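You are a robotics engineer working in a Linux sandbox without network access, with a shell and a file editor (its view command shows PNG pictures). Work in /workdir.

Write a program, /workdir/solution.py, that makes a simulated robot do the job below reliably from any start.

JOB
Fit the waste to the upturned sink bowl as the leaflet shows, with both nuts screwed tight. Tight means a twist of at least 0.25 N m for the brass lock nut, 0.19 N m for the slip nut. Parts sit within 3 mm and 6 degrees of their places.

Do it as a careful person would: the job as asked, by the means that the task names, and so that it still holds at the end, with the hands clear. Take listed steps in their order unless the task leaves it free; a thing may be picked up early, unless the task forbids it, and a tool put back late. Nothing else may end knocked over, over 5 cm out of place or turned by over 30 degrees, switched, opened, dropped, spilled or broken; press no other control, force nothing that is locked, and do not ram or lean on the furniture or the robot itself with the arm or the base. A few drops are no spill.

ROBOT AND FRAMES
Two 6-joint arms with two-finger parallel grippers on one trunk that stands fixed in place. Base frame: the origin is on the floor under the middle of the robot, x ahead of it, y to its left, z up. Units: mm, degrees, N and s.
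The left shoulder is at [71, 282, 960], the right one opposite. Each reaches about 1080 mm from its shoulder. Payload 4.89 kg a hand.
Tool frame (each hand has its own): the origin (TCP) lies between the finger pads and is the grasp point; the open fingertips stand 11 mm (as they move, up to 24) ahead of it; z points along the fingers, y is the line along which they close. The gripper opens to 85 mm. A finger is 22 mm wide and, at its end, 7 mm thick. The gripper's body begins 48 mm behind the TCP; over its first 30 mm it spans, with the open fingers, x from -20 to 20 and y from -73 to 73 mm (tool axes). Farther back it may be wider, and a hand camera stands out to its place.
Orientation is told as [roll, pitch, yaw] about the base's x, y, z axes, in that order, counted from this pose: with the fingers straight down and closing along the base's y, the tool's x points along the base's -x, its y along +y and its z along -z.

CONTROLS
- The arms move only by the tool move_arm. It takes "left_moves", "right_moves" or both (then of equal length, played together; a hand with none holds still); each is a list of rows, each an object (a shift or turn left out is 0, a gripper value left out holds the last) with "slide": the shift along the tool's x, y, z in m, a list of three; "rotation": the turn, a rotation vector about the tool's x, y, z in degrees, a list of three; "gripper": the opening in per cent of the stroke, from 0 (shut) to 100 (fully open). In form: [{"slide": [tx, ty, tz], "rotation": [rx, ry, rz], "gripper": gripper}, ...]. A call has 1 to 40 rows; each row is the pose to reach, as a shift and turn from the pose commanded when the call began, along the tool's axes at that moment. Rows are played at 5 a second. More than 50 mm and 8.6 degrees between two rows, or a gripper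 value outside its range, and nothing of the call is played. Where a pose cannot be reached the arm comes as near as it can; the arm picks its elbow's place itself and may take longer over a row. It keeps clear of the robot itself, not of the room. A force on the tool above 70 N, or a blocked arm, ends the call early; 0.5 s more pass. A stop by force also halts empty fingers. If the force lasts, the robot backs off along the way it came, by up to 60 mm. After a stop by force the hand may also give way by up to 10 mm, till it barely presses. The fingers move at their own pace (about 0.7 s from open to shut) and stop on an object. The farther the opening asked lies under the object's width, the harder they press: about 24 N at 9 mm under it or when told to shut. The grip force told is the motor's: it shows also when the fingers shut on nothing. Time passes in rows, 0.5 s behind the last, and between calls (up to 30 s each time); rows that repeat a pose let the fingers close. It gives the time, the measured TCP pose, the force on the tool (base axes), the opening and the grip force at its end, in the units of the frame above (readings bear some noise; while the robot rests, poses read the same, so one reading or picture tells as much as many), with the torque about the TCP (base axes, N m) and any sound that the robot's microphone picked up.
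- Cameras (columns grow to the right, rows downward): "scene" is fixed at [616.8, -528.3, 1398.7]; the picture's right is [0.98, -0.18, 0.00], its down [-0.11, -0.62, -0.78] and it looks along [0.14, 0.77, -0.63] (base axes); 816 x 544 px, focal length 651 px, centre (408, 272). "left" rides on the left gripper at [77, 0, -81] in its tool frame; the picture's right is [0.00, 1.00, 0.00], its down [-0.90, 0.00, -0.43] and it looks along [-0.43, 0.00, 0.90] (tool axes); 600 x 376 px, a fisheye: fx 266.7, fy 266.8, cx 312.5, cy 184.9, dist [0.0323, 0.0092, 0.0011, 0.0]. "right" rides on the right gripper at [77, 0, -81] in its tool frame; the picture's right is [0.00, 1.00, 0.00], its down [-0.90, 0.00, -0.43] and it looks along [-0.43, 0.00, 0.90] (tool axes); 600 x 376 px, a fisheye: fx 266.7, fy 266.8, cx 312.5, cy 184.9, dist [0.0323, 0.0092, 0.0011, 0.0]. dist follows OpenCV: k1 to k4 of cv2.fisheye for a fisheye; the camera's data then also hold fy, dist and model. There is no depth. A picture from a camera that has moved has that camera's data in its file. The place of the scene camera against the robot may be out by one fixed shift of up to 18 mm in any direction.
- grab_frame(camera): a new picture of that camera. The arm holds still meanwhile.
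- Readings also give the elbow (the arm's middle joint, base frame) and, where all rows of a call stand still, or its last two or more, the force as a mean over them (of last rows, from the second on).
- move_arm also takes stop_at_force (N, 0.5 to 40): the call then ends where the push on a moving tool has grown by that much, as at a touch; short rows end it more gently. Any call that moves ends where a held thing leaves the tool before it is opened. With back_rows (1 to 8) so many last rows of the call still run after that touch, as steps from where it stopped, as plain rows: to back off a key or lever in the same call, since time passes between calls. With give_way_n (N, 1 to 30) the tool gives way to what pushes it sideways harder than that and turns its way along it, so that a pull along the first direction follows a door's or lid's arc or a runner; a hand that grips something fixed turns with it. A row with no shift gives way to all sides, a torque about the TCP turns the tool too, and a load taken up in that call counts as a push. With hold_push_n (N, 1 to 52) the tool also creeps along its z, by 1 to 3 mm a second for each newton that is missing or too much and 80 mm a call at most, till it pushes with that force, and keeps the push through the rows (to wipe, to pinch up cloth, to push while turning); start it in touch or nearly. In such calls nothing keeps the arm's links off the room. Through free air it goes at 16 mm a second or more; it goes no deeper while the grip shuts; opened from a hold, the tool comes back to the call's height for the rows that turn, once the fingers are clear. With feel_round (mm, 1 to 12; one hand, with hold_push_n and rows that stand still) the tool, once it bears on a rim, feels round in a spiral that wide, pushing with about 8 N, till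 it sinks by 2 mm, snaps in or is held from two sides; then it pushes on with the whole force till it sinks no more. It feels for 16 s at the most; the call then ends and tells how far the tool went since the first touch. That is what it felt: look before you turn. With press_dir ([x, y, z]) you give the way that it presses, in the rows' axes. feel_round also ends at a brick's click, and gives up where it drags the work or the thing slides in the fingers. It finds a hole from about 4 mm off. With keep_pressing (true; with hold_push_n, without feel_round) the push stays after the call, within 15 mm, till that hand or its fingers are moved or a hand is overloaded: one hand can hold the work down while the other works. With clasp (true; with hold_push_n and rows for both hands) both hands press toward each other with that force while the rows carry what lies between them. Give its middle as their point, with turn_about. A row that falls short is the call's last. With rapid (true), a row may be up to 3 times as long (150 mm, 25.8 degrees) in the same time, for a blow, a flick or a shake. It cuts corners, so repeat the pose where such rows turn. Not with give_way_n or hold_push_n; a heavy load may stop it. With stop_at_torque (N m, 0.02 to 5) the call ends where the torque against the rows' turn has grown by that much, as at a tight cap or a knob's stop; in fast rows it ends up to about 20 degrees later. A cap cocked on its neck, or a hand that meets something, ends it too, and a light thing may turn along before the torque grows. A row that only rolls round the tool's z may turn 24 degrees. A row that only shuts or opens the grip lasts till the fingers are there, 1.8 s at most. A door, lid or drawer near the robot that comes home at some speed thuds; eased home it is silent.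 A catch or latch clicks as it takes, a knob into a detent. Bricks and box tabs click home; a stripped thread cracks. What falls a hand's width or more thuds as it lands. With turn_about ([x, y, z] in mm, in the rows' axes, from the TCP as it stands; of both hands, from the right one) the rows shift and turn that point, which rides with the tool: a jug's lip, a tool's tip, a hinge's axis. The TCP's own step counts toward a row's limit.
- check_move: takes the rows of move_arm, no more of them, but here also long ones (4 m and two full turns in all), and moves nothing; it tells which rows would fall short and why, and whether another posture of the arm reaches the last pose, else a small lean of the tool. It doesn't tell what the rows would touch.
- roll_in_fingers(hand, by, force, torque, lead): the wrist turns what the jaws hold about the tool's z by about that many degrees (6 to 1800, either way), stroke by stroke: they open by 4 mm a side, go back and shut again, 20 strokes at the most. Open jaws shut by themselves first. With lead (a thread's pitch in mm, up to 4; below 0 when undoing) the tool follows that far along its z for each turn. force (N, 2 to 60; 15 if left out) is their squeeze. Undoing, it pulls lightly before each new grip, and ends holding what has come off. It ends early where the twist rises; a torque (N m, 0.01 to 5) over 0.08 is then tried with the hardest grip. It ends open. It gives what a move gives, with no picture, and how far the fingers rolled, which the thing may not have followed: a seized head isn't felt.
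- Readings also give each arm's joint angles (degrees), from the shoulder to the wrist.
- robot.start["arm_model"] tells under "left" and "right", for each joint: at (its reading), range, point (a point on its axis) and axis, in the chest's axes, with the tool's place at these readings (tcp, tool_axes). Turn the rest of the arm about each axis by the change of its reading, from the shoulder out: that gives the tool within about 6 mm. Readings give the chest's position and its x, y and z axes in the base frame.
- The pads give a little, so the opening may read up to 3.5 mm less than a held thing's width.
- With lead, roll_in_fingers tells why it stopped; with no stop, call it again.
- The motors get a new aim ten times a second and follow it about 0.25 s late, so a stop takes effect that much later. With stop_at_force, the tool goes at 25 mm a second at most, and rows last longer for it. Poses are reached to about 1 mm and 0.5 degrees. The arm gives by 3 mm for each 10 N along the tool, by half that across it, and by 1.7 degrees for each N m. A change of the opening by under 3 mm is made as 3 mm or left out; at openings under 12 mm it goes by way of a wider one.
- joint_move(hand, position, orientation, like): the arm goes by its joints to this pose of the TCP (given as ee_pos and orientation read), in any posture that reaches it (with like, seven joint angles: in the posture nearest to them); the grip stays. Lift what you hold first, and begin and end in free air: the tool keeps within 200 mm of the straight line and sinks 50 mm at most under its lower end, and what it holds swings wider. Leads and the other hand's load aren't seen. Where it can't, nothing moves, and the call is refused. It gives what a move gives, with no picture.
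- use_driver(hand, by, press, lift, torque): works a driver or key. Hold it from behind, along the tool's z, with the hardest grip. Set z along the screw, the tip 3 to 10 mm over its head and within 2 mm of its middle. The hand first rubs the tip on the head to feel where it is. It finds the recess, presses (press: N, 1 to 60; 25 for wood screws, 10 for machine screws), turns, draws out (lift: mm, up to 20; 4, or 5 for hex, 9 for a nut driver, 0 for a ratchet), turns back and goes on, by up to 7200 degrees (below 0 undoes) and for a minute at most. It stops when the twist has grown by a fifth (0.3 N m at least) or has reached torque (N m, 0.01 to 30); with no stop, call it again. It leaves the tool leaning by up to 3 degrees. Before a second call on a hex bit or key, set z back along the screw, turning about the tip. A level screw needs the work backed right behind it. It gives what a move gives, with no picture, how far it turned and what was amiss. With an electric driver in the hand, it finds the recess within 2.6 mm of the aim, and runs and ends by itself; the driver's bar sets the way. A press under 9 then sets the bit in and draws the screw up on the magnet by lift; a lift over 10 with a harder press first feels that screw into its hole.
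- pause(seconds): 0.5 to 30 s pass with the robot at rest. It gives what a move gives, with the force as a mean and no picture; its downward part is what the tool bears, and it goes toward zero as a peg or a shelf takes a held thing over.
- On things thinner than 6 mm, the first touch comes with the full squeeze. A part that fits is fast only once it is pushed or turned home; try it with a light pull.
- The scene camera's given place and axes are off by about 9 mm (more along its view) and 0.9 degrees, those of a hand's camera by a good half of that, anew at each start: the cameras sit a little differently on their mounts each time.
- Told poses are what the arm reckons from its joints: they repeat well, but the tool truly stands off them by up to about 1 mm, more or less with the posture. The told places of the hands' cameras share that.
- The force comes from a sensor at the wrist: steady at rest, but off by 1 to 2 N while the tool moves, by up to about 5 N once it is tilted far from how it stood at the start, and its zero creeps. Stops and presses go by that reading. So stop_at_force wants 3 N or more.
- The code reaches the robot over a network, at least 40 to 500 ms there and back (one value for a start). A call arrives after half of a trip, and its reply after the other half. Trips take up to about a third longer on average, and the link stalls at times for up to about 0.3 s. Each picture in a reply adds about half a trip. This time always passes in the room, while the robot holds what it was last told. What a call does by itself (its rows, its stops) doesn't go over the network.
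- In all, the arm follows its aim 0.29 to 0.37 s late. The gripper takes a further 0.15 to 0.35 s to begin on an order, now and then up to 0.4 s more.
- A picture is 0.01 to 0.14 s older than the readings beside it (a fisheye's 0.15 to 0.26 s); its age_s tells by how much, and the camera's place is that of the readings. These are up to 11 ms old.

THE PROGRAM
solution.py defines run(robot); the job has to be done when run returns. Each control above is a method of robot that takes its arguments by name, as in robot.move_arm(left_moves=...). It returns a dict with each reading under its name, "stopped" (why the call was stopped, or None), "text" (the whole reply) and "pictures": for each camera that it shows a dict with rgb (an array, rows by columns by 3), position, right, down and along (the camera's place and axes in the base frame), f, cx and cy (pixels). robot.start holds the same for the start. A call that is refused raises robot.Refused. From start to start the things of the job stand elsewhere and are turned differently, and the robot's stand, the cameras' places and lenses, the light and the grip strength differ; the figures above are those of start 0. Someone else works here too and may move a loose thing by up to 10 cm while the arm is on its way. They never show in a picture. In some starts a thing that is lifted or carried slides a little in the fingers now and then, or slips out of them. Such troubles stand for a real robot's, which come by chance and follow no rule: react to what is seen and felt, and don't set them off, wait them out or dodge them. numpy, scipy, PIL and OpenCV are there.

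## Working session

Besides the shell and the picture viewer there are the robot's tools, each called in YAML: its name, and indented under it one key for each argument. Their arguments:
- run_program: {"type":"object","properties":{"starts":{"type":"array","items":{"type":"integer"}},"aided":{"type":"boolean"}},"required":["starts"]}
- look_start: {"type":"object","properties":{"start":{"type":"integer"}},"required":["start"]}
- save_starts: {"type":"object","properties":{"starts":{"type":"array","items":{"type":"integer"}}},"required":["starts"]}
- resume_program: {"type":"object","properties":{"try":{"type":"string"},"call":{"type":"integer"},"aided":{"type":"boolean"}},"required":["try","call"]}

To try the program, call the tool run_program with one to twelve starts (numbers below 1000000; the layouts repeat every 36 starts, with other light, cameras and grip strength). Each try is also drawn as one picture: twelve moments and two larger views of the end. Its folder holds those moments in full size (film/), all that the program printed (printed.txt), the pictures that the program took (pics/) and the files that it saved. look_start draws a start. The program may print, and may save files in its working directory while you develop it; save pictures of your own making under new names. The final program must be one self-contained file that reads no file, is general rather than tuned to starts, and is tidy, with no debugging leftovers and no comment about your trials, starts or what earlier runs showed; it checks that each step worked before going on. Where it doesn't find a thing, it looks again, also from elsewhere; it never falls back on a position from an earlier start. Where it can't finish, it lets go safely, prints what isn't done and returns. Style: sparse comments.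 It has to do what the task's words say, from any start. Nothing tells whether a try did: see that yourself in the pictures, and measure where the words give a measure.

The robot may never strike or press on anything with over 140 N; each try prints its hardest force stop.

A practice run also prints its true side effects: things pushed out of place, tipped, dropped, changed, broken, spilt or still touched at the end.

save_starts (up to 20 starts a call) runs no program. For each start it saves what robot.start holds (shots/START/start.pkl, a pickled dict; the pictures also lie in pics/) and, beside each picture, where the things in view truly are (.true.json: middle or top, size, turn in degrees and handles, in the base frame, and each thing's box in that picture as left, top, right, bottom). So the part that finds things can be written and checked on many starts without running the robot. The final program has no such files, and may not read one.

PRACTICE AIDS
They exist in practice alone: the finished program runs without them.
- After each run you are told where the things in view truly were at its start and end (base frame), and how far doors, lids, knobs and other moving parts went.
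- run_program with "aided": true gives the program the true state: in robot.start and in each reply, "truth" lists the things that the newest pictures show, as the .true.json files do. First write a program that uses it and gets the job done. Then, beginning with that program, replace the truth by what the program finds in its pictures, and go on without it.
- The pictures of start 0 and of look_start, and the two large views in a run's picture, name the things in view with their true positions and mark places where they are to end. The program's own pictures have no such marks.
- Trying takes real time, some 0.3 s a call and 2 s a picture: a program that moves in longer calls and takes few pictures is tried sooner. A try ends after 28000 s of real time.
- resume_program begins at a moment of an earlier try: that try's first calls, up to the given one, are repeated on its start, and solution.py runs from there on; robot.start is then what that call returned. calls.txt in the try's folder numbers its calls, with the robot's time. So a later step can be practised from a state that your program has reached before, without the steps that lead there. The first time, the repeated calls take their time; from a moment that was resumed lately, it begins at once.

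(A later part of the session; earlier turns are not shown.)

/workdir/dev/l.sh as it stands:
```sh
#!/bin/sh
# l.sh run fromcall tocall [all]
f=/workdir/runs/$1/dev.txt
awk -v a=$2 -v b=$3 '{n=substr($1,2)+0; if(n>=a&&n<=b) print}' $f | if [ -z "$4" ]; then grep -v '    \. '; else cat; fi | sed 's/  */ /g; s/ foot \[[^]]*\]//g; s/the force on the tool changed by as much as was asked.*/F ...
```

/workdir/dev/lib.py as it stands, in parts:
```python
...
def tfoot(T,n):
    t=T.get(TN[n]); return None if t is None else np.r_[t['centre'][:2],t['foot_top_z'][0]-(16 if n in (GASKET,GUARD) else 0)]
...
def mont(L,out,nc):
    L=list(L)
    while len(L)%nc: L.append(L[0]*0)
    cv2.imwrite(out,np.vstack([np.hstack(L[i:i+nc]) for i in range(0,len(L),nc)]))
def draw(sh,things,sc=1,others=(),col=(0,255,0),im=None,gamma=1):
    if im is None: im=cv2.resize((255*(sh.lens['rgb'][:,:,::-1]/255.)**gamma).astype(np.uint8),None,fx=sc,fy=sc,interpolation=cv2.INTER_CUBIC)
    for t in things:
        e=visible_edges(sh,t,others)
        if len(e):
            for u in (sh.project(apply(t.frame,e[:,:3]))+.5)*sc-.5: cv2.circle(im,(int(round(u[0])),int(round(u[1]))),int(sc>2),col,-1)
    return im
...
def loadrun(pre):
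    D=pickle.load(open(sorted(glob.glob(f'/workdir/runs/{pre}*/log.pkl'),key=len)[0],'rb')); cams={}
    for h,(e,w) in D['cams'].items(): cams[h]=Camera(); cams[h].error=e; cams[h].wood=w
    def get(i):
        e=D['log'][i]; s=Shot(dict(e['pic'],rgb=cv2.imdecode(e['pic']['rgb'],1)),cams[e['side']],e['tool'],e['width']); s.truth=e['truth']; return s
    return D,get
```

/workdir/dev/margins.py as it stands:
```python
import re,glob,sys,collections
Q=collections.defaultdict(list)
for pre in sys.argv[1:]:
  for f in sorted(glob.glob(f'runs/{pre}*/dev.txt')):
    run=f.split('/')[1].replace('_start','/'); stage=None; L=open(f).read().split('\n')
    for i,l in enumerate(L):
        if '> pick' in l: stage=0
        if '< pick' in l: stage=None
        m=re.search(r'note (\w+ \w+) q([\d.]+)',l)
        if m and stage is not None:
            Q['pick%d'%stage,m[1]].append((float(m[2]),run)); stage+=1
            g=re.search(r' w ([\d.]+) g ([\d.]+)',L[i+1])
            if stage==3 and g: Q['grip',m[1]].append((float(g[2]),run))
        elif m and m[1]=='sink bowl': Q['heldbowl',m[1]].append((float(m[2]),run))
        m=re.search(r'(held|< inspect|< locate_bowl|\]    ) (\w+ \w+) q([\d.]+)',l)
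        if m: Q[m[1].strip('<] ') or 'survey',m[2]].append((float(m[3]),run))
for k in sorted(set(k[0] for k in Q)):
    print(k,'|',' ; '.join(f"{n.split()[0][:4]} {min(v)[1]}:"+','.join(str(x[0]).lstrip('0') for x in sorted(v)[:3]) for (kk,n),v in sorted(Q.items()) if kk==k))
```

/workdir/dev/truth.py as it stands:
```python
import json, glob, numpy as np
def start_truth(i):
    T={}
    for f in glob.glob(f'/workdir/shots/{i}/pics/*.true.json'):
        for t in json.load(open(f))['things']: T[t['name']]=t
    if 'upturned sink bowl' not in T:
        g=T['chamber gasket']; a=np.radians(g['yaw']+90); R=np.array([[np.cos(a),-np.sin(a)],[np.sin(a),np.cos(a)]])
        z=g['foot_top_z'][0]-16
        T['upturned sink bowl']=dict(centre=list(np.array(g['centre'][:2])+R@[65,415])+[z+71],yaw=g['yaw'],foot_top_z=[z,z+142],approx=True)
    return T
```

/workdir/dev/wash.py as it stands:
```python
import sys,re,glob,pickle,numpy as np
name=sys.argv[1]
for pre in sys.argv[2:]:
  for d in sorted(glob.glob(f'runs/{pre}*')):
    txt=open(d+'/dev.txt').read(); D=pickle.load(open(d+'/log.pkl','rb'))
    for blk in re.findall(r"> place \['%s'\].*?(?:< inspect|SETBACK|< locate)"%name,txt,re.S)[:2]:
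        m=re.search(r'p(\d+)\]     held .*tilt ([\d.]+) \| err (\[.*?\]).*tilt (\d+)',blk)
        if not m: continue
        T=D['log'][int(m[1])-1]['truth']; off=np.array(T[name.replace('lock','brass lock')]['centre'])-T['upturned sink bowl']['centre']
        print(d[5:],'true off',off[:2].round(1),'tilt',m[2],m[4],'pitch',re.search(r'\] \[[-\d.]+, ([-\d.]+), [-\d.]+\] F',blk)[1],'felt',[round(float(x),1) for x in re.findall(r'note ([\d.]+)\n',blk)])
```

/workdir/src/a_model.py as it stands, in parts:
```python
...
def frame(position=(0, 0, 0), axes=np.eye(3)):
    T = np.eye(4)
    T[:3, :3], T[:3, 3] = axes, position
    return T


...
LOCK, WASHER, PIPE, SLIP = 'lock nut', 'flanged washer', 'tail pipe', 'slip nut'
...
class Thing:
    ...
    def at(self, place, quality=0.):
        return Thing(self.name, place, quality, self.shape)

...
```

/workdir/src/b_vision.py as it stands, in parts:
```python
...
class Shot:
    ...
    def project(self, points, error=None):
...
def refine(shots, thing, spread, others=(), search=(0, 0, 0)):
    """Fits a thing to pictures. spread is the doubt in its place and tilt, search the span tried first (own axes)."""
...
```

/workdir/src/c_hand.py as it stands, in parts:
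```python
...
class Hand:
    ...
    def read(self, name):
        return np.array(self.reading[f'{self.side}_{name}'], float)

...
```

```bash
cd /workdir && python dev/sum.py 025; python dev/margins.py 025; python dev/wash.py 'flanged washer' 025
```

```text
11 worst 1.0mm fibre tilt 0 flipped  [34, 191, 40, 89, 200, 74, 40, 274] slip1 miss1 press3 held7 find2 tight2 [0.46, 0.34]  1134 cpu 60 MB 327
45 worst 1.4mm fibre tilt 0 flipped  [36, 175, 170, 129, 234, 59, 43, 266] slip4 miss1 press1 held7 find5 tight2 [0.49, 0.36]  1261 cpu 96 MB 342
48 worst 1.1mm press tilt 0 flipped  [37, 175, 39, 44, 182, 39, 38, 184] press1 held7 tight2 [0.47, 0.36]  929 cpu 47 MB 287
51 worst 1.1mm press tilt 0 flipped  [37, 180, 41, 47, 192, 59, 42, 190] press1 held8 tight2 [0.64, 0.37]  1037 cpu 47 MB 287
52 worst 1.1mm press tilt 0 flipped  [33, 173, 54, 55, 176, 56, 38, 180] press1 held7 tight2 [0.41, 0.31]  991 cpu 47 MB 287
56 worst 1.1mm flang tilt 0 flipped  [37, 215, 64, 46, 232, 39, 39, 245] press2 held7 tight2 [0.54, 0.32]  1104 cpu 50 MB 288
61 worst 1.0mm rubbe tilt 0 flipped  [37, 149, 41, 129, 263, 42, 46, 265] slip1 press1 held8 find1 tight2 [0.5, 0.32]  1253 cpu 55 MB 314
67 worst 1.5mm press tilt 0 flipped  [47, 161, 45, 85, 206, 52, 46, 208] miss1 press1 held7 find1 tight2 [0.49, 0.34]  1036 cpu 52 MB 310
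grip | fibr 025/67:17.6,18.0,18.3 ; flan 025/48:16.7,17.0,17.1 ; lock 025/52:17.0,17.3,17.3 ; pres 025/48:18.2,18.4,18.4 ; rubb 025/48:18.6,18.7,18.7 ; slip 025/52:17.2,17.6,17.9 ; tail 025/61:17.1,17.2,17.4
held | fibr 025/61:.74,.8,.81 ; flan 025/45:.76,.79,.79 ; lock 025/61:.89,.9,.9 ; pres 025/67:.73,.74,.76 ; rubb 025/67:.7,.79,.82 ; slip 025/52:.72,.76,.76 ; tail 025/56:.71,.72,.73
heldbowl | sink 025/48:.68,.69,.71
inspect | fibr 025/51:.87,.91,.92 ; flan 025/11:.87,.87,.88 ; lock 025/11:.86,.86,.86 ; pres 025/52:.74,.74,.76 ; rubb 025/52:.74,.77,.78 ; slip 025/67:.64,.67,.68 ; tail 025/45:.69,.72,.73
locate_bowl | sink 025/45:.56,.56,.57
pick0 | fibr 025/67:.89,.93,.93 ; flan 025/61:.52,.82,.82 ; lock 025/11:.89,.9,.94 ; pres 025/56:.84,.85,.86 ; rubb 025/45:.86,.87,.88 ; slip 025/51:.88,.89,.9 ; tail 025/48:.75,.79,.79
pick1 | fibr 025/51:.81,.82,.86 ; flan 025/48:.78,.79,.84 ; lock 025/45:.01,.9,.92 ; pres 025/11:.04,.04,.82 ; rubb 025/67:.78,.83,.83 ; slip 025/11:.89,.89,.9 ; tail 025/52:.76,.82,.86
pick2 | fibr 025/51:.78,.82,.84 ; flan 025/45:.67,.69,.69 ; lock 025/48:.88,.94,.95 ; pres 025/48:.79,.83,.84 ; rubb 025/52:.8,.83,.84 ; slip 025/56:.84,.85,.86 ; tail 025/52:.81,.83,.87
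survey | fibr 025/48:.88,.88,.88 ; flan 025/48:.71,.79,.82 ; gree 025/61:.87,.9,.9 ; lock 025/67:.86,.87,.88 ; pres 025/67:.87,.88,.88 ; rubb 025/48:.82,.84,.84 ; slip 025/61:.88,.89,.89 ; spla 025/48:.71,.73,.73 ; tail 025/11:.74,.74,.74
025_start11 true off [ 1. -1.] tilt 0.4 0 pitch -11.9 felt [140.8]
025_start45 true off [ 1. -1.] tilt 0.3 0 pitch -5.7 felt [142.0]
025_start48 true off [0. 0.] tilt 0.2 0 pitch 0.4 felt [140.9]
025_start51 true off [0. 0.] tilt 0.1 0 pitch -0.1 felt [141.7]
025_start52 true off [0. 0.] tilt 0.3 0 pitch -0.1 felt [141.1]
025_start56 true off [0. 0.] tilt 0.2 0 pitch -9.5 felt [140.7]
025_start61 true off [ 0. -1.] tilt 0.3 0 pitch -12.6 felt [134.3]
025_start67 true off [1. 1.] tilt 0.2 0 pitch -0.5 felt [141.3]
```

```bash
cd /workdir && mkdir -p src_v2 && cp src/*.py src_v2/; W=150 dev/l.sh 025_start45 0 600 | grep "SETB\|< identify \|inspect pres"; W=150 dev/l.sh 025_start61 0 600 | grep "SETB\|< identify \|note flanged\|] flanged\|choose.*-1[0-9]\. "|head -8; grep -h "left the tool" runs/019*/dev.txt runs/02[2-5]*/dev.txt | sed 's/  */ /g; s/F \[.*w / w /' | cut -c1-120
```

```text
[81 231s p21] < pick SETBACK the part slipped out of the fingers
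[96 262s p28] < identify fibre ring q0.94 tilt 0.0 | err [ 0.5 -0.5 -0.4] true z 761 tilt 0 yaw -94 8s
[111 296s p33] < place SETBACK the part slipped out of the fingers
[127 327s p40] < identify fibre ring q0.96 tilt 13.2 | err [ 0.5 -0.7 -0.3] true z 744 tilt 13 yaw -97 9s
[168 418s p53] < place SETBACK the part slipped out of the fingers
[173 426s p55] < inspect pressure cup q0.80 tilt 3.8 | err [-54.7 173.6 52.2] true z 745 tilt 0 yaw -82 3s
[173 426s p55] < choose_grasp SETBACK no hand can get at the pressure cup
[188 458s p62] < identify pressure cup q0.93 tilt 0.1 | err [ 0. -0.5 0.6] true z 745 tilt 0 yaw -82 2s
[213 510s p70] < inspect pressure cup q0.77 tilt 0.3 | err [-0.2 -0.5 1. ] true z 814 tilt 0 yaw -70 0s
[229 539s p77] < identify lock nut q0.98 tilt 0.7 | err [0.3 0.1 0.3] true z 745 tilt 0 yaw -68 3s
[372 882s p104] < place SETBACK the part slipped out of the fingers
[387 908s p111] < identify slip nut q0.93 tilt 0.9 | err [ 0.9 -1.3 -1.1] true z 745 tilt 0 yaw 0 2s
[14 37s p8] flanged washer q0.83 tilt 0.0 | err [ 2.2 -0.3 -1.7] true z 734 tilt 0 yaw 88
[98 265s p29] < place SETBACK the part slipped out of the fingers
[113 296s p36] < identify pressure cup q0.92 tilt 10.6 | err [ 0.3 -0.9 -0.1] true z 730 tilt 11 yaw -84 3s
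[254 619s p53] < choose_grasp right pose [ 974. -140. 765. -0. -12. 20.] lean 12 stop None 0.1s
[256 623s p54] note flanged washer q0.52 tilt 0.0 | err [ 0. -2.7 -1.6] true z 734 tilt 0 yaw 88;
[259 628s p55] note flanged washer q0.79 tilt 0.0 | err [ 1. -1.4 -0.8] true z 734 tilt 0 yaw 88;
[262 633s p56] note flanged washer q0.69 tilt 0.0 | err [ 1.1 -1.3 -0.7] true z 734 tilt 0 yaw 88;
[266 642s p57] note flanged washer q0.80 tilt 0.3 | err [-0. -1.2 0.2] true z 895 tilt 0 yaw 94; flanged washer q0.79 tilt 0.8 | err [ 0.2 -1. -0.1] t
[100 249s p27] . l 25 [878.4, 67.2, 870.3] [0.0, -3.2, -19.3]  w the 
[27 77s p13] . l 5 [818.8, 115.9, 807.5] [-0.2, -11.9, -20.0]  w the 
[218 543s p49] . r 3 [967.3, -143.3, 783.4] [-0.1, -12.1, 20.1]  w the 
[239 582s p57] . r 3 [968.8, -142.6, 780.8] [0.0, -12.3, 24.9]  w the 
[281 661s p73] . r 5 [961.1, -130.0, 802.7] [-0.4, -15.5, 67.3]  w the 
[183 454s p56] . r 5 [706.6, -84.5, 797.3] [0.0, 0.2, 21.3]  w the 
[285 702s p70] . l 35 [745.9, -127.7, 795.2] [-0.2, -3.3, -42.1]  w the 
[80 229s p21] . l 5 [816.1, 346.8, 811.2] [0.2, -0.1, -9.8]  w the 
[110 294s p33] . l 23 [789.6, 193.2, 859.8] [0.2, -0.4, -12.7]  w the 
[167 416s p53] . r 24 [826.5, -61.3, 879.9] [0.1, -3.0, 22.8]  w the 
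[371 880s p104] . l 32 [745.1, -43.7, 849.2] [0.2, -0.3, -28.7]  w the 
[97 263s p29] . r 27 [926.5, -164.0, 859.4] [0.0, -6.2, 16.0]  w th 
```

```bash
cd /workdir && cat > dev/t19.py <<'E'
exec(open('/workdir/dev/lib.py').read())
D,get=loadrun('025_start61'); L=[]
for i in (53,54,55):
    s=get(i); t0=Thing(WASHER,frame(tfoot(s.truth,WASHER)+[0,0,.5]))
    for d in ([0,0,0],[2.2,-.3,-2.2]):
        t=refine([s],t0.at(frame(d)@t0.frame),(3,3,.5,0,0),(),(9,9,0)); print(t.foot-t0.foot,t.quality,s.lens.get('age_s'))
    im=draw(s,[t],4,gamma=.7); c=(s.project(t.middle)+.5)*4; L.append(cv2.getRectSubPix(im,(400,360),tuple(map(float,c)))[::-1,::-1])
mont(L,'v/a.jpg',3)
E
python dev/t19.py;  W=190 dev/l.sh 025_start61 254 257 all | tail -5
```

```text
[ 0.37 -1.26 -0.28] 0.8616177208457865 0.244
[ 1.37 -0.93 -1.89] 0.8607820829175509 0.244
[ 0.27 -1.63 -0.04] 0.8054002814999583 0.261
[ 1.1  -1.37 -1.54] 0.797564680163521 0.261
[ 0.13 -1.9   0.39] 0.7102168098500349 0.241
[ 1.8  -0.93 -2.03] 0.6681918279929873 0.241
[254 619s p53] < choose_grasp right pose [ 974. -140. 765. -0. -12. 20.] lean 12 stop None 0.1s
[254 619s p53] > pick ['flanged washer']
[255 623s p53] . r 11 [974.2, -140.3, 836.2] [0.2, -12.3, 20.0] F [1.45, 1.3, 0.02] T [-0.2, 0.19, -0.03] w 85.3 g 0.1 
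[256 623s p54] note flanged washer q0.52 tilt 0.0 | err [ 0. -2.7 -1.6] true z 734 tilt 0 yaw 88;
[257 626s p54] . r 3 [974.2, -140.3, 836.4] [0.2, -12.3, 20.0] F [1.44, 1.37, 0.42] T [-0.18, 0.16, -0.02] w 33.5 g 0.0 
```

View /workdir/v/a.jpg

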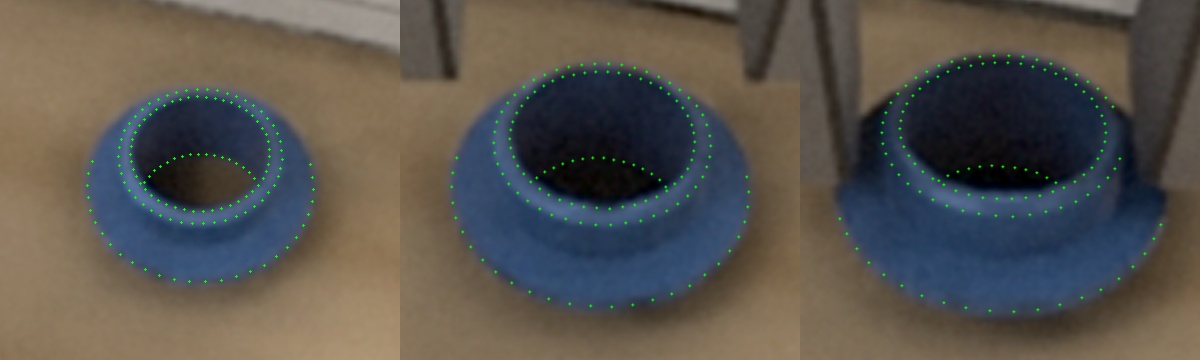

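```bash
cd /workdir && wc -l src/*.py && cat dev/build.sh && cat src/a_model.py src/b_vision.py
```

```text
  243 src/a_model.py
  330 src/b_vision.py
  167 src/c_hand.py
  214 src/d_bench.py
  369 src/e_job.py
 1323 total
#!/bin/sh
cd /workdir && cat src/*.py "$@" > solution.py && python -m py_compile solution.py && wc -l solution.py
"""Fits the waste to the upturned sink bowl and screws both nuts tight.

Lengths are in mm, angles in degrees. A pose is [x, y, z, roll, pitch, yaw]; a frame is its 4 x 4 matrix.
"""
from collections import defaultdict, namedtuple
from functools import lru_cache
from itertools import product

import cv2
import numpy as np
from numpy.linalg import inv, norm
from scipy.spatial.transform import Rotation


# Frames

def frame(position=(0, 0, 0), axes=np.eye(3)):
    T = np.eye(4)
    T[:3, :3], T[:3, 3] = axes, position
    return T


def nudge(x):
    return frame(x[:3], cv2.Rodrigues(np.radians(x[3:6]))[0])


def spin(angle):
    return nudge([0, 0, 0, 0, 0, angle])


def apply(T, points):
    return np.asarray(points) @ T[:3, :3].T + T[:3, 3]


def tool_frame(pose):
    return frame(pose[:3], Rotation.from_euler('xyz', pose[3:], degrees=True).as_matrix() * [-1, 1, -1])


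def tool_pose(T):
    return np.r_[T[:3, 3], Rotation.from_matrix(T[:3, :3] * [-1, 1, -1]).as_euler('xyz', degrees=True)]


def raised(pose, by):
    return pose + np.array([0, 0, by, 0, 0, 0])


def swung(pose, centre, angle):
    """The pose turned about the vertical through centre."""
    position = centre + apply(spin(angle), pose[:3] - centre)
    return np.r_[position, pose[3:5], pose[5] + angle]


def heading(v):
    return np.degrees(np.arctan2(v[1], v[0]))


def toward(angle):
    return np.array([np.cos(np.radians(angle)), np.sin(np.radians(angle)), 0 * angle]).T


def wrapped(angle, period=360):
    return (angle + period / 2) % period - period / 2


def unit(v):
    return v / (norm(v, axis=-1, keepdims=True) + 1e-9)


# The parts

def circle(r, z):
    angle = np.linspace(0, 360, int(np.clip(2.4 * r, 48, 120)), endpoint=False)
    return np.c_[r * toward(angle) + [0, 0, z], toward(angle + 90)]


def polygon(r, z, sides):
    return np.array([np.r_[r * toward(a) + s * r * np.tan(np.pi / sides) * toward(a + 90) + [0, 0, z], toward(a + 90)]
                     for a in np.arange(90, 450, 360 / sides) for s in np.linspace(-.8, .8, 72 // sides)])


class Shape:
    """A body of revolution: its half section (r, z), what shows as edges (round rims, rims with flats, a tall wall)
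    and a band (r, r, z) of known hue."""
    CELL, MARGIN = .5, 80

    def __init__(self, section, rims, band=None, hue=None, flats=(), wall=None, additions=()):
        self.section = np.array(section, float)
        self.radius, self.height = np.vstack([section, *additions]).max(0)
        self.rims, self.band, self.hue, self.flats, self.wall = rims, band, hue, flats, wall
        self.edges = np.vstack([circle(*rim) for rim in rims] + [polygon(*rim) for rim in flats])
        self.period = 360 / flats[0][2] if flats else 0
        self.skin = np.vstack([circle(*corner)[::4, :3] for corner in section])
        size = np.array([self.height + 2 * self.MARGIN, self.radius + self.MARGIN]) / self.CELL
        solid = np.zeros(size.astype(int), np.uint8)
        for outline in [self.section, *additions]:
            cv2.fillPoly(solid, [np.round((outline + [0, self.MARGIN]) / self.CELL).astype(np.int32)], 1)
        outside, inside = (cv2.distanceTransform(m, cv2.DIST_L2, 5) for m in (1 - solid, solid))
        self.field = (outside - inside) * self.CELL

    def distance(self, points):
        rows, columns = self.field.shape
        r = np.hypot(points[..., 0], points[..., 1]) / self.CELL + .5
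        z = (points[..., 2] + self.MARGIN) / self.CELL + .5
        return self.field[np.clip(z, 0, rows - 1).astype(int), np.clip(r, 0, columns - 1).astype(int)]


BOWL, SEAL, FIBRE, CUP = 'sink bowl', 'rubber seal', 'fibre ring', 'pressure cup'
LOCK, WASHER, PIPE, SLIP = 'lock nut', 'flanged washer', 'tail pipe', 'slip nut'
GASKET, GUARD = 'green gasket', 'splash guard'

# A hue is the span of (log brightness, log red/green, log blue/green), each counted from the bench's wood.
WOOD = (-1, .5), (-.04, .06), (-.1, .06)
GREY = (-.9, .7), (-.28, -.1), (.2, .45)
WHITE = (-.3, .9), (-.27, -.12), (.22, .4)
BLACK = (-2.2, -.75), (-.3, -.1), (.22, .48)
RED = (-1.2, .1), (.4, .8), (0, .2)
BRASS = (-1.3, .4), (-.05, .2), (-1.5, -.3)
BLUE = (-1.6, .2), (-1.2, -.42), (.62, 1.1)
GREEN = (-1.2, .1), (-1.3, -.5), (-.2, 0)
SHAPES = {
    BOWL: Shape([(0, 0), (109.6, 0), (109.6, 2.9), (100, 3), (98, 45), (92, 58), (80, 64), (41.6, 64), (41.6, 88),
                 (23.8, 100), (23.8, 122), (20.3, 122), (20.3, 142), (14.5, 142), (14.5, 100), (0, 100)],
                [(109.6, 2.9), (41.6, 88), (20.3, 142), (14.5, 142)], (60, 84, 64), GREY),
    SEAL: Shape([(43.3, 0), (55.7, 0), (55.7, 4), (43.3, 4)],
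                [(55.7, 4), (43.3, 4), (55.7, 0), (43.3, 0)], (46, 53, 4), BLACK),
    FIBRE: Shape([(43.3, 0), (55.7, 0), (55.7, 2), (43.3, 2)],
                 [(55.7, 2), (43.3, 2), (55.7, 0), (43.3, 0)], (46, 53, 2), RED),
    CUP: Shape([(43, 0), (53.8, 0), (53.8, 2.4), (45.4, 2.4), (45.4, 20), (28, 33), (28, 43), (24.3, 43), (24.3, 32),
                (43, 19)], [(53.8, 2.4), (45.4, 20), (28, 43), (24.3, 43), (53.8, 0)], (32, 44, 26), GREY),
    LOCK: Shape([(24, 0), (28, 0), (28, 3), (30, 10), (24, 10)], [(24, 10), (24, 0)], (25, 28, 10), BRASS,
                flats=[(28, 10, 6), (28, 0, 6)]),
    WASHER: Shape([(12.2, 0), (13.9, 1.5), (13.9, 8.2), (19.4, 8.2), (19.4, 10.2), (13.9, 10.2), (13.9, 16.5), (12.2, 18.3)],
                  [(20.1, 8.8), (11.9, 18), (14, 17.5), (11.9, .2)], (15, 18, 11), BLUE),
    PIPE: Shape([(14.4, 0), (19.4, 0), (19.4, 2), (15.8, 2), (15.8, 64.7), (14.4, 64.7)],
                [(19.8, 2.5), (15.9, 64.7), (14.3, 64.9), (19.5, 0)], wall=(16, 6, 62)),
    SLIP: Shape([(21, 0), (26, 0), (26, 14.5), (23.8, 17), (16.6, 17), (16.6, 14), (21, 14)],
                [(16.6, 17), (16.6, 14)], (18, 23, 17), WHITE, flats=[(26, 14.5, 12), (26, 1, 12)]),
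    GASKET: Shape([(0, 0), (66, 0), (66, 20), (0, 20)], [(66, 20), (56, 20)], (58, 64, 20), GREEN),
    GUARD: Shape([(0, 0), (46, 0), (46, 38), (0, 38)], [(46, 38), (46, 16)], (25, 42, 38), BLACK),
}

# width, opening: of the grip; low: the fingertips' height over the part's foot; aside: the grip's distance from its
# axis. entry, rest, seat: the foot's height over the bench as the part meets the work, is let go and is home.
# tilts: those at which it may come to rest when it falls.
Part = namedtuple('Part', 'width opening low aside entry rest seat tilts')
PARTS = {
    SEAL: Part(14, 28, -3.5, 49.5, 142, 104, 64, (0, 7, 14, 22, 30, 38, 46, 55)),
    FIBRE: Part(13.6, 28, -3.5, 49.5, 142, 104, 68, (0, 7, 14, 22, 30, 38, 46, 55)),
    CUP: Part(54, 70, 34, 0, 142, 70, 70, (0, 11, 127, 180)),
    LOCK: Part(56, 73, 1.5, 0, 142, 120, 113, (0, 16)),
    WASHER: Part(27.8, 34, 7.5, 0, 142, 134, 134, (0, 50)),
    PIPE: Part(32, 46, 40, 0, 152.5, 144.5, 144.5, (0, 93, 180)),
    SLIP: Part(52.3, 67, 1.5, 0, 209.5, 144, 133, (0, 17, 90, 180)),
}
TIGHT = {LOCK: .25, SLIP: .19}
PITCH, THREAD_RUN, RAIL_HEIGHT = 2.3, 7, 16


def assembly(names):
    """The shape of the bowl with these parts fitted."""
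    bowl = SHAPES[BOWL]
    rims = [(r, z + PARTS[name].seat) for name in names if name in (CUP, WASHER, PIPE) for r, z in SHAPES[name].rims[:4]]
    return Shape(bowl.section, bowl.rims + rims, bowl.band, bowl.hue,
                 additions=[SHAPES[name].section + [0, PARTS[name].seat] for name in names])


class Thing:
    def __init__(self, name, place, quality=0., shape=None):
        self.name, self.shape, self.frame, self.quality = name, shape or SHAPES[name], place, quality

    def at(self, place, quality=0.):
        return Thing(self.name, place, quality, self.shape)

    @property
    def foot(self):
        return self.frame[:3, 3]

    @property
    def middle(self):
        return apply(self.frame, [0, 0, self.shape.height / 2])

    @property
    def top(self):
        return apply(self.frame, [0, 0, self.shape.height])

    @property
    def tilt(self):
        return np.degrees(np.arccos(np.clip(self.frame[2, 2], -1, 1)))

    def distance(self, points):
        return self.shape.distance((points - self.foot) @ self.frame[:3, :3])

    @property
    def skin(self):
        return apply(self.frame, self.shape.skin)


def resting(name, spot, turn=0, tilt=0):
    """A part that rests on a level surface, its middle over spot and its top tilted away from the heading turn."""
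    thing = Thing(name, spin(turn) @ nudge([0, 0, 0, 0, -tilt, 0]))
    return thing.at(frame(spot - np.r_[thing.middle[:2], thing.skin[:, 2].min()]) @ thing.frame)


def leaflet_distance(place, points):
    """From the leaflet's board, which leans back from the y axis of place."""
    x, y, z = apply(inv(place), points).T
    return np.max([.59 * z - .81 * x, abs(y) - 220, z - 270], 0)


# The gripper

def tip(width):
    """How far the fingertips stand ahead of the TCP."""
    return np.sqrt(57.5 ** 2 - (width / 2 - 5.6) ** 2) - 33


def prism(x0, x1, outline):
    outline = np.array(outline, float)
    loop = np.vstack([np.linspace(a, b, int(norm(b - a) / 7) + 1, endpoint=False)
                      for a, b in zip(outline, np.roll(outline, -1, 0))])
    return np.vstack([np.c_[np.full(len(loop), x), loop] for x in np.linspace(x0, x1, 3)])


@lru_cache(None)
def gripper(width):
    """Surface points of the hand's convex pieces in the tool frame; the two pads come first, the camera last."""
    y, z = width / 2, tip(width)
    knuckle = np.array([62 - .07 * (85 - width), -86 + .27 * (85 - width)])
    finger = [prism(-11, 11, [(y, z), (y + 7.5, z), (y + 14, z - 8), (y + 16, z - 38), (y, z - 38)]),
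              prism(-13.5, 13.5, [(y + 1, z - 38), (y + 16, z - 32), (y + 31, z - 46), (y + 31, z - 58), (y + 1, z - 52)]),
              prism(-19.5, 19.5, [(y, z - 45), (y + 7, z - 38), (y + 14, z - 47), (22, -82), (5, -78)]),
              prism(-13.5, 13.5, [(y + 18, z - 50), (y + 24, z - 42), (y + 33, z - 47), knuckle + [11, 2], knuckle - [12, 8]])]
    palm = prism(-20, 20, [(-20, -48), (20, -48), (43, -78), (-43, -78)])
    camera = prism(55, 105, [(-25, -72), (25, -72), (25, -125), (-25, -125)])
    return [piece * [1, side, 1] for piece in finger for side in (1, -1)] + [palm, camera]


def pad_edges(width):
    y, z, lines = width / 2 - .08, tip(width) - .68, []
    for a, b, count in (((-10.63, y, z - 30), (-10.63, y, z - 3), 20), ((-8.5, y, z), (7, y, z), 14),
                        ((8.85, y + 1.5, z), (8.85, y + 5.5, z), 6)):
        lines.append(np.c_[np.linspace(a, b, count), np.tile(unit(np.subtract(b, a)), (count, 1))])
    return np.vstack(lines + [line * [1, -1, 1, -1, 1, -1] for line in lines])


# Pictures

class Camera:
    """What is learnt about one camera: how it truly sits on its mount, and how it shows the bench's wood."""

    def __init__(self):
        self.error = np.zeros(6)
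        self.wood = None


def told_frame(picture):
    axes = np.array([picture['right'], picture['down'], picture['along']]).T
    return frame(picture['position'], Rotation.from_matrix(axes).as_matrix())


def sample(image, pixels, how=cv2.INTER_LINEAR):
    grid = np.asarray(pixels, np.float32)
    values = cv2.remap(image, grid.reshape(-1, grid.shape[-2], 2), None, how)
    return values.reshape(grid.shape[:-1] + image.shape[2:])


def grain(image, floor):
    """Edge direction as a double-angle vector, whose length nears 1 on a clear edge."""
    gx, gy = (cv2.Sobel(image, cv2.CV_32F, *d, scale=1 / 8) for d in ((1, 0), (0, 1)))
    xx, yy, xy = (gx * gx).sum(2), (gy * gy).sum(2), (gx * gy).sum(2)
    return np.dstack([xx - yy, 2 * xy]) / (xx + yy + floor ** 2)[..., None]


class Shot:
    def __init__(self, picture, camera, tool=None, width=None):
        self.lens, self.camera, self.tool, self.width = picture, camera, tool, width
        self.told = told_frame(picture)
        self.image = cv2.GaussianBlur(np.asarray(picture['rgb'], np.float32), (0, 0), .6)
        self.logs = np.log(self.image + 12)
        self.grain = grain(self.logs, .05)
        red, green, blue = np.log(cv2.GaussianBlur(self.image, (0, 0), .7) + 4).transpose(2, 0, 1)
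        self.tones = np.dstack([(red + green + blue) / 3, red - green, blue - green])
        self.clear = self.unblocked()

    @property
    def frame(self):
        return self.told @ nudge(self.camera.error)

    @property
    def eye(self):
        return self.frame[:3, 3]

    def project(self, points, error=None):
        T, lens = self.frame if error is None else self.told @ nudge(error), self.lens
        local = (points - T[:3, 3]) @ T[:3, :3]
        if 'dist' in lens:
            radius = np.hypot(local[..., 0], local[..., 1]) + 1e-9
            angle = np.arctan2(radius, local[..., 2])
            scale = angle * np.polyval([*lens['dist'][::-1], 1], angle ** 2) / radius
        else:
            scale = 1 / np.maximum(local[..., 2], 1)
        return local[..., :2] * scale[..., None] * [lens['f'], lens.get('fy', lens['f'])] + [lens['cx'], lens['cy']]

    def unblocked(self):
        mask = np.ones(self.image.shape[:2], np.uint8)
        if self.tool is not None:
            rows, columns = np.indices(mask.shape)
            mask[np.hypot(columns - self.lens['cx'], rows - self.lens['cy']) > 1.12 * self.lens['f']] = 0
            for piece in gripper(round(self.width))[:-1]:
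                pixels = np.round(self.project(apply(self.tool, piece))).astype(np.int32)
                cv2.fillConvexPoly(mask, cv2.convexHull(pixels), 0)
        return cv2.erode(mask, np.ones((7, 7)), borderValue=0).astype(np.float32)

    def trace(self, edges, place, error=None):
        """Pixels and picture normals of the edge points of something at place."""
        points = apply(place, edges[:, :3])
        pixels = self.project(points, error)
        along = unit(self.project(points + .1 * edges[:, 3:] @ place[:3, :3].T, error) - pixels)
        return pixels, along[:, ::-1] * [1, -1]

    def sees(self, points, things):
        seen = sample(self.clear, self.project(points)) > .99
        rays = unit(self.eye - points)
        steps = np.r_[1.5:30:1, 30:min(220, norm(self.eye - points, axis=1).min()):1.5]
        for thing in things:
            aside = norm(np.cross(thing.middle - points, rays), axis=1)
            near = seen & (aside < np.hypot(thing.shape.radius, thing.shape.height / 2))
            seen[near] = thing.distance(points[near, None] + steps[:, None] * rays[near, None]).min(1) > 0
        return seen

    def snap(self, pixels, normals, span, rising=False):
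        """Moves each pixel along its normal onto the best edge within span."""
        t = np.arange(-span - 1, span + 1.01, .25)
        line = pixels[:, None] + t[:, None] * normals[:, None]
        along = (normals[:, ::-1] * [-1, 1])[:, None]
        profile = sum(sample(self.image, line + s * along, cv2.INTER_CUBIC) for s in (-1.5, 0, 1.5)) / 3
        step, t = profile[:, 4:] - profile[:, :-4], t[2:-2]
        slope = np.maximum(0, step.sum(2) / 1.7) if rising else norm(step, axis=2)
        mid = slope[:, 1:-1]
        peaks = mid * (mid >= slope[:, 2:]) * (mid > slope[:, :-2]) * np.exp(-(t[1:-1] / span) ** 2)
        best, each = peaks.argmax(1) + 1, np.arange(len(pixels))
        before, at, after = (slope[each, best + k] for k in (-1, 0, 1))
        shift = t[best] + np.clip((before - after) / np.minimum(before - 2 * at + after, -1e-6), -1, 1) / 8
        return pixels + shift[:, None] * normals, peaks.max(1) > 4

    def hue_match(self, hue, pixels):
        low, high = np.array(hue, np.float32).T
        tones = sample(self.tones, pixels) - self.camera.wood
        miss = (tones - np.clip(tones, low, high)) / np.float32([.25, .08, .12])
        return np.exp(-(miss ** 2).sum(-1))


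def adjust(terms, spread, spans):
    """Robust least squares that lays model edges onto picture edges; terms(x) lists what each picture should show."""
    spread = np.array(spread, float)
    axes, x = np.diag(spread)[spread > 0], np.zeros(np.count_nonzero(spread))
    for span in spans:
        targets = []
        for shot, edges, place, error, rising in terms(x @ axes):
            pixels, normals = shot.trace(edges, place, error)
            found, good = shot.snap(pixels, normals, span, rising)
            targets.append((found, normals * good[:, None]))

        def misses(x):
            return np.concatenate([((shot.project(apply(place, edges[:, :3]), error) - found) * normals).sum(1)
                                   for (shot, edges, place, error, _), (found, normals) in zip(terms(x @ axes), targets)])

        miss, step = misses(x), 0 * x
        slopes = np.array([(misses(x + d) - miss) / 1e-3 for d in np.eye(len(x)) * 1e-3])
        for _ in range(8):
            weighted = slopes * 2 / (1 + ((miss + step @ slopes) / (.25 * span + .1)) ** 2) ** 2
            step = -np.linalg.solve(weighted @ slopes.T + np.eye(len(x)), weighted @ miss + x)
        x = x + step
    return x @ axes


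def doubled(normals):
    x, y = normals.T
    return np.c_[x * x - y * y, 2 * x * y]


def batches(shifts):
    return np.array_split(shifts[:, None], len(shifts) // 500 + 1)


def agreement(shot, edges, place, shifts):
    """How well the picture's edges run along the model's, for each shift of the model."""
    points, expected = apply(place, edges[:, :3]), doubled(shot.trace(edges, place)[1])
    return np.concatenate([(sample(shot.grain, shot.project(points + some)) * expected).sum(2).mean(1) for some in batches(shifts)])


def visible_edges(shot, thing, others=()):
    edges = thing.shape.edges
    if thing.shape.wall:
        (r, *ends), eye = thing.shape.wall, apply(inv(thing.frame), shot.eye)
        aside = np.degrees(np.arccos(min(1, r / norm(eye[:2]))))
        edges = np.vstack([edges] + [[*r * toward(heading(eye) + angle)[:2], z, 0, 0, 1]
                                     for angle in (aside, -aside) for z in np.linspace(*ends, 20)])
    return edges[shot.sees(apply(thing.frame, edges[:, :3]), [thing, *others])]


def hue_share(shot, thing, others, shifts=np.zeros((1, 3)), radius=None):
    """How much of a circle on the thing, by default its band, has its hue; for each shift of the thing."""
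    inner, outer, z = thing.shape.band
    points = apply(thing.frame, circle(radius or (inner + outer) / 2, z)[::2, :3])
    points = points[shot.sees(points, others)]
    if len(points) < 6:
        return np.full(len(shifts), .5)
    return shot.hue_match(thing.shape.hue, shot.project(points + shifts[:, None])).mean(1)


def likeness(shot, thing, others=()):
    """From 0 to 1: how clearly the picture shows the thing at its place. None if too little of it is in view."""
    edges, shape = visible_edges(shot, thing, others), thing.shape
    if len(edges) < 40:
        return None
    pixels, normals = shot.trace(edges, thing.frame)
    found, good = shot.snap(pixels, normals, 2.5)
    parallel = (sample(shot.grain, pixels) * doubled(normals)).sum(1)
    score = np.mean(good * np.clip(2 - norm(found - pixels, axis=1), 0, 1) * np.clip(2.5 * parallel - .3, 0, 1))
    if shape.hue and shot.camera.wood is not None:
        score *= min(1, 2 * hue_share(shot, thing, others)[0])
        if thing.name in (SEAL, FIBRE):
            score *= min(1, 2 - 2 * hue_share(shot, thing, others, radius=34)[0])
    return score


def lattice(spans, step):
    lines = [np.arange(-int(span / step), int(span / step) + 1) * step for span in spans]
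    return np.stack(np.meshgrid(*lines), -1).reshape(-1, len(spans))


def refine(shots, thing, spread, others=(), search=(0, 0, 0)):
    """Fits a thing to pictures. spread is the doubt in its place and tilt, search the span tried first (own axes)."""
    def views(place):
        pairs = [(shot, visible_edges(shot, thing.at(place), others)) for shot in shots]
        return [pair for pair in pairs if len(pair[1]) >= 40]

    shape, place = thing.shape, thing.frame
    if any(search):
        shifts = lattice(search, max(1, max(search) / 10)) @ place[:3, :3].T
        spun = [place @ spin(angle - shape.period / 2) for angle in np.arange(0, shape.period or 1, 5.)]
        scores = np.array([sum((agreement(*view, T, shifts) for view in views(T)), -1e-3 * norm(shifts, axis=1))
                           for T in spun])
        angle, shift = np.unravel_index(scores.argmax(), scores.shape)
        place = frame(shifts[shift]) @ spun[angle]
    seen, top = views(place), frame([0, 0, shape.height])
    if not seen:
        return thing.at(place)
    x = adjust(lambda x: [(*view, place @ top @ nudge(x) @ inv(top), None, False) for view in seen],
               [*spread, 5 if shape.flats else 0], (3, 3, 2, 2))
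    found = thing.at(place @ top @ nudge(x) @ inv(top))
    scores = [likeness(shot, found, others) or 0 for shot, _ in seen]
    found.quality = np.average(scores, weights=[len(edges) for _, edges in seen])
    return found


def best_fit(shots, guesses, shifts, others, keep=8):
    """Tries each guess at a thing's pose with all shifts, and fits the most promising ones closely."""
    rough = []
    for guess in guesses:
        scores = np.zeros(len(shifts))
        for shot in shots:
            edges = visible_edges(shot, guess, others)[::3]
            if len(edges) > 12:
                hue = hue_share(shot, guess, others, shifts) if guess.shape.hue else 1
                scores += (agreement(shot, edges, guess.frame, shifts) + .3) * hue
        rough.append(guess.at(frame(shifts[scores.argmax()]) @ guess.frame, scores.max()))
    for count, search in ((keep, 3), (3, 2), (2, 1), (1, 0)):
        rough = [refine(shots, guess, (2, 2, 3, 4, 4), others, [search] * 3) for guess in sorted(rough, key=quality)[-count:]]
    return rough[0]


def novelties(pairs, shape, bowl, things):
    """The two spots on the bench or the bowl where pairs of pictures differ most by something of the shape's hue."""
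    points = lattice([620, 620, 0], 7)
    points = bowl.foot + points + np.outer(norm(points, axis=1) < 95, [0, 0, 64]) + [0, 0, 12]
    signs, views = 0, .5
    for before, now in pairs:
        old, new = (cv2.GaussianBlur(shot.logs, (0, 0), 1) for shot in (before, now))
        new -= np.median((new - old)[now.clear > 0], 0)
        change = np.maximum(new - cv2.dilate(old, None), cv2.erode(old, None) - new).max(2)
        pixels, seen = now.project(points), now.sees(points, things)
        hue = now.hue_match(shape.hue, pixels) if shape.hue else 1 - now.hue_match(WOOD, pixels)
        signs, views = signs + seen * hue * np.clip(sample(change, pixels) / .1 - .6, 0, 1), views + seen
    side = int(np.sqrt(len(points)))
    score = cv2.GaussianBlur((signs / views).reshape(side, side), (0, 0), shape.radius / 9).ravel()
    for _ in range(2):
        spot = points[score.argmax()]
        if score.max() > .02:
            yield spot
        score[norm((points - spot)[:, :2], axis=1) < 1.5 * shape.radius + 15] = 0


def find_leaflet(shots, bowl):
    """The frame of the leaflet's foot: the line that has wood before it and paper behind it."""
    places = [bowl.frame @ spin(angle) @ frame([far, 0, 0]) for angle in range(0, 360, 2) for far in range(125, 260, 5)]

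    def share(hue, behind):
        points = np.array([apply(place, lattice([0, 180, 0], 20) + [behind, 0, 0]) for place in places])
        return sum((shot.hue_match(hue, shot.project(points)) * sample(shot.clear, shot.project(points))).mean(1) for shot in shots)

    return places[(share(WHITE, 7) * share(WOOD, -7)).argmax()]


class Plan:
    """A picture laid flat on a level plane, to search for things that stand upright on that plane."""

    def __init__(self, shot, centre, span, cell=1.5):
        self.shot, self.centre, self.cell, self.half = shot, np.array(centre, float), cell, int(span / cell)
        self.points = lattice([self.half, self.half, 0], 1).reshape(2 * self.half + 1, -1, 3) * cell + centre
        self.pixels = shot.project(self.points)
        self.clear = sample(shot.clear, self.pixels)
        self.grain = grain(sample(shot.logs, self.pixels), .025 * cell) * self.clear[..., None]

    def ring_mean(self, field, inner, outer, z, weight=np.ones_like):
        eye = (self.shot.eye - self.centre) / self.cell
        scale = eye[2] / max(eye[2] - z / self.cell, .3 * eye[2])
        inner, outer = inner * scale / self.cell, outer * scale / self.cell
        y, x = np.indices([2 * int(outer) + 5] * 2) - (int(outer) + 2)
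        r = np.hypot(x, y)
        kernel = np.clip(1.3 - abs(r - np.clip(r, inner, outer)), 0, 1)
        mean = cv2.filter2D(field, -1, kernel / kernel.sum() * weight(2 * np.arctan2(y, x)), borderType=cv2.BORDER_CONSTANT)
        warp = np.c_[scale * np.eye(2), (1 - scale) * (eye[:2] + self.half)]
        return cv2.warpAffine(mean, warp, mean.shape, flags=cv2.INTER_LINEAR | cv2.WARP_INVERSE_MAP)

    def guesses(self, thing, count):
        shape, (straight, slanted) = thing.shape, cv2.split(self.grain)
        score = np.mean([self.ring_mean(straight, r, r, z, np.cos) + self.ring_mean(slanted, r, r, z, np.sin)
                         for r, z, *_ in [*shape.rims, *shape.flats[:1]]], 0)
        if shape.hue and self.shot.camera.wood is not None:
            score = (score + .2) * self.ring_mean(self.shot.hue_match(shape.hue, self.pixels) * self.clear, *shape.band)
        score = score * (unit(self.shot.eye - self.points)[..., 2] > .4)
        for _ in range(count):
            _, best, _, (column, row) = cv2.minMaxLoc(score)
            if best > .08:
                yield thing.at(frame(self.points[row, column]), best)
            cv2.circle(score, (column, row), int(12 / self.cell), 0, -1)


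def calibrate(camera, shots, bowl=None):
    """Finds how a hand's camera sits on its mount from the finger pads' outlines, and then from the bowl as well."""
    doubt = np.array([4, 4, 8, .5, .5, .5])
    pads = [(s, pad_edges(s.width), s.tool) for s in shots]
    if bowl is None:
        def contrast(shifts, shot, edges, tool):
            pixels = shot.project(apply(tool, edges[:, :3]) - shifts @ shot.told[:3, :3].T, np.zeros(6))
            normals, light = shot.trace(edges, tool)[1], shot.logs.mean(2)
            return np.clip(sample(light, pixels + 2 * normals) - sample(light, pixels - 2 * normals), -.4, .4).sum(1)

        shifts = lattice([14, 14, 14], 1) * [1, 1, 2]
        scores = np.concatenate([sum(contrast(some, *pad) for pad in pads) for some in batches(shifts)])
        camera.error = np.r_[shifts[scores.argmax()], 0, 0, 0]
    first = camera.error
    views = [(s, visible_edges(s, bowl)) for s in shots] if bowl else []
    x = adjust(lambda x: [(*pad, first + x[:6], True) for pad in pads]
               + [(s, edges, frame(bowl.foot + x[6:]), first + x[:6], False) for s, edges in views if len(edges)],
               [*doubt, 5, 5, 5], (5, 4, 3, 2, 2))
    camera.error = first + x[:6]
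    for shot in shots:
        shot.clear = shot.unblocked()
    return bowl and Thing(BOWL, frame(bowl.foot + x[6:]))


def wood_tone(shots, bowl):
    """The tone of the bench round the bowl."""
    points = apply(bowl.frame, np.vstack([circle(r, 0)[:, :3] for r in (122, 134, 146)]))
    tones = np.vstack([sample(s.tones, s.project(points))[s.sees(points, [bowl])] for s in shots])
    return np.median(tones, 0) if len(tones) else None


def quality(thing):
    return thing.quality
```

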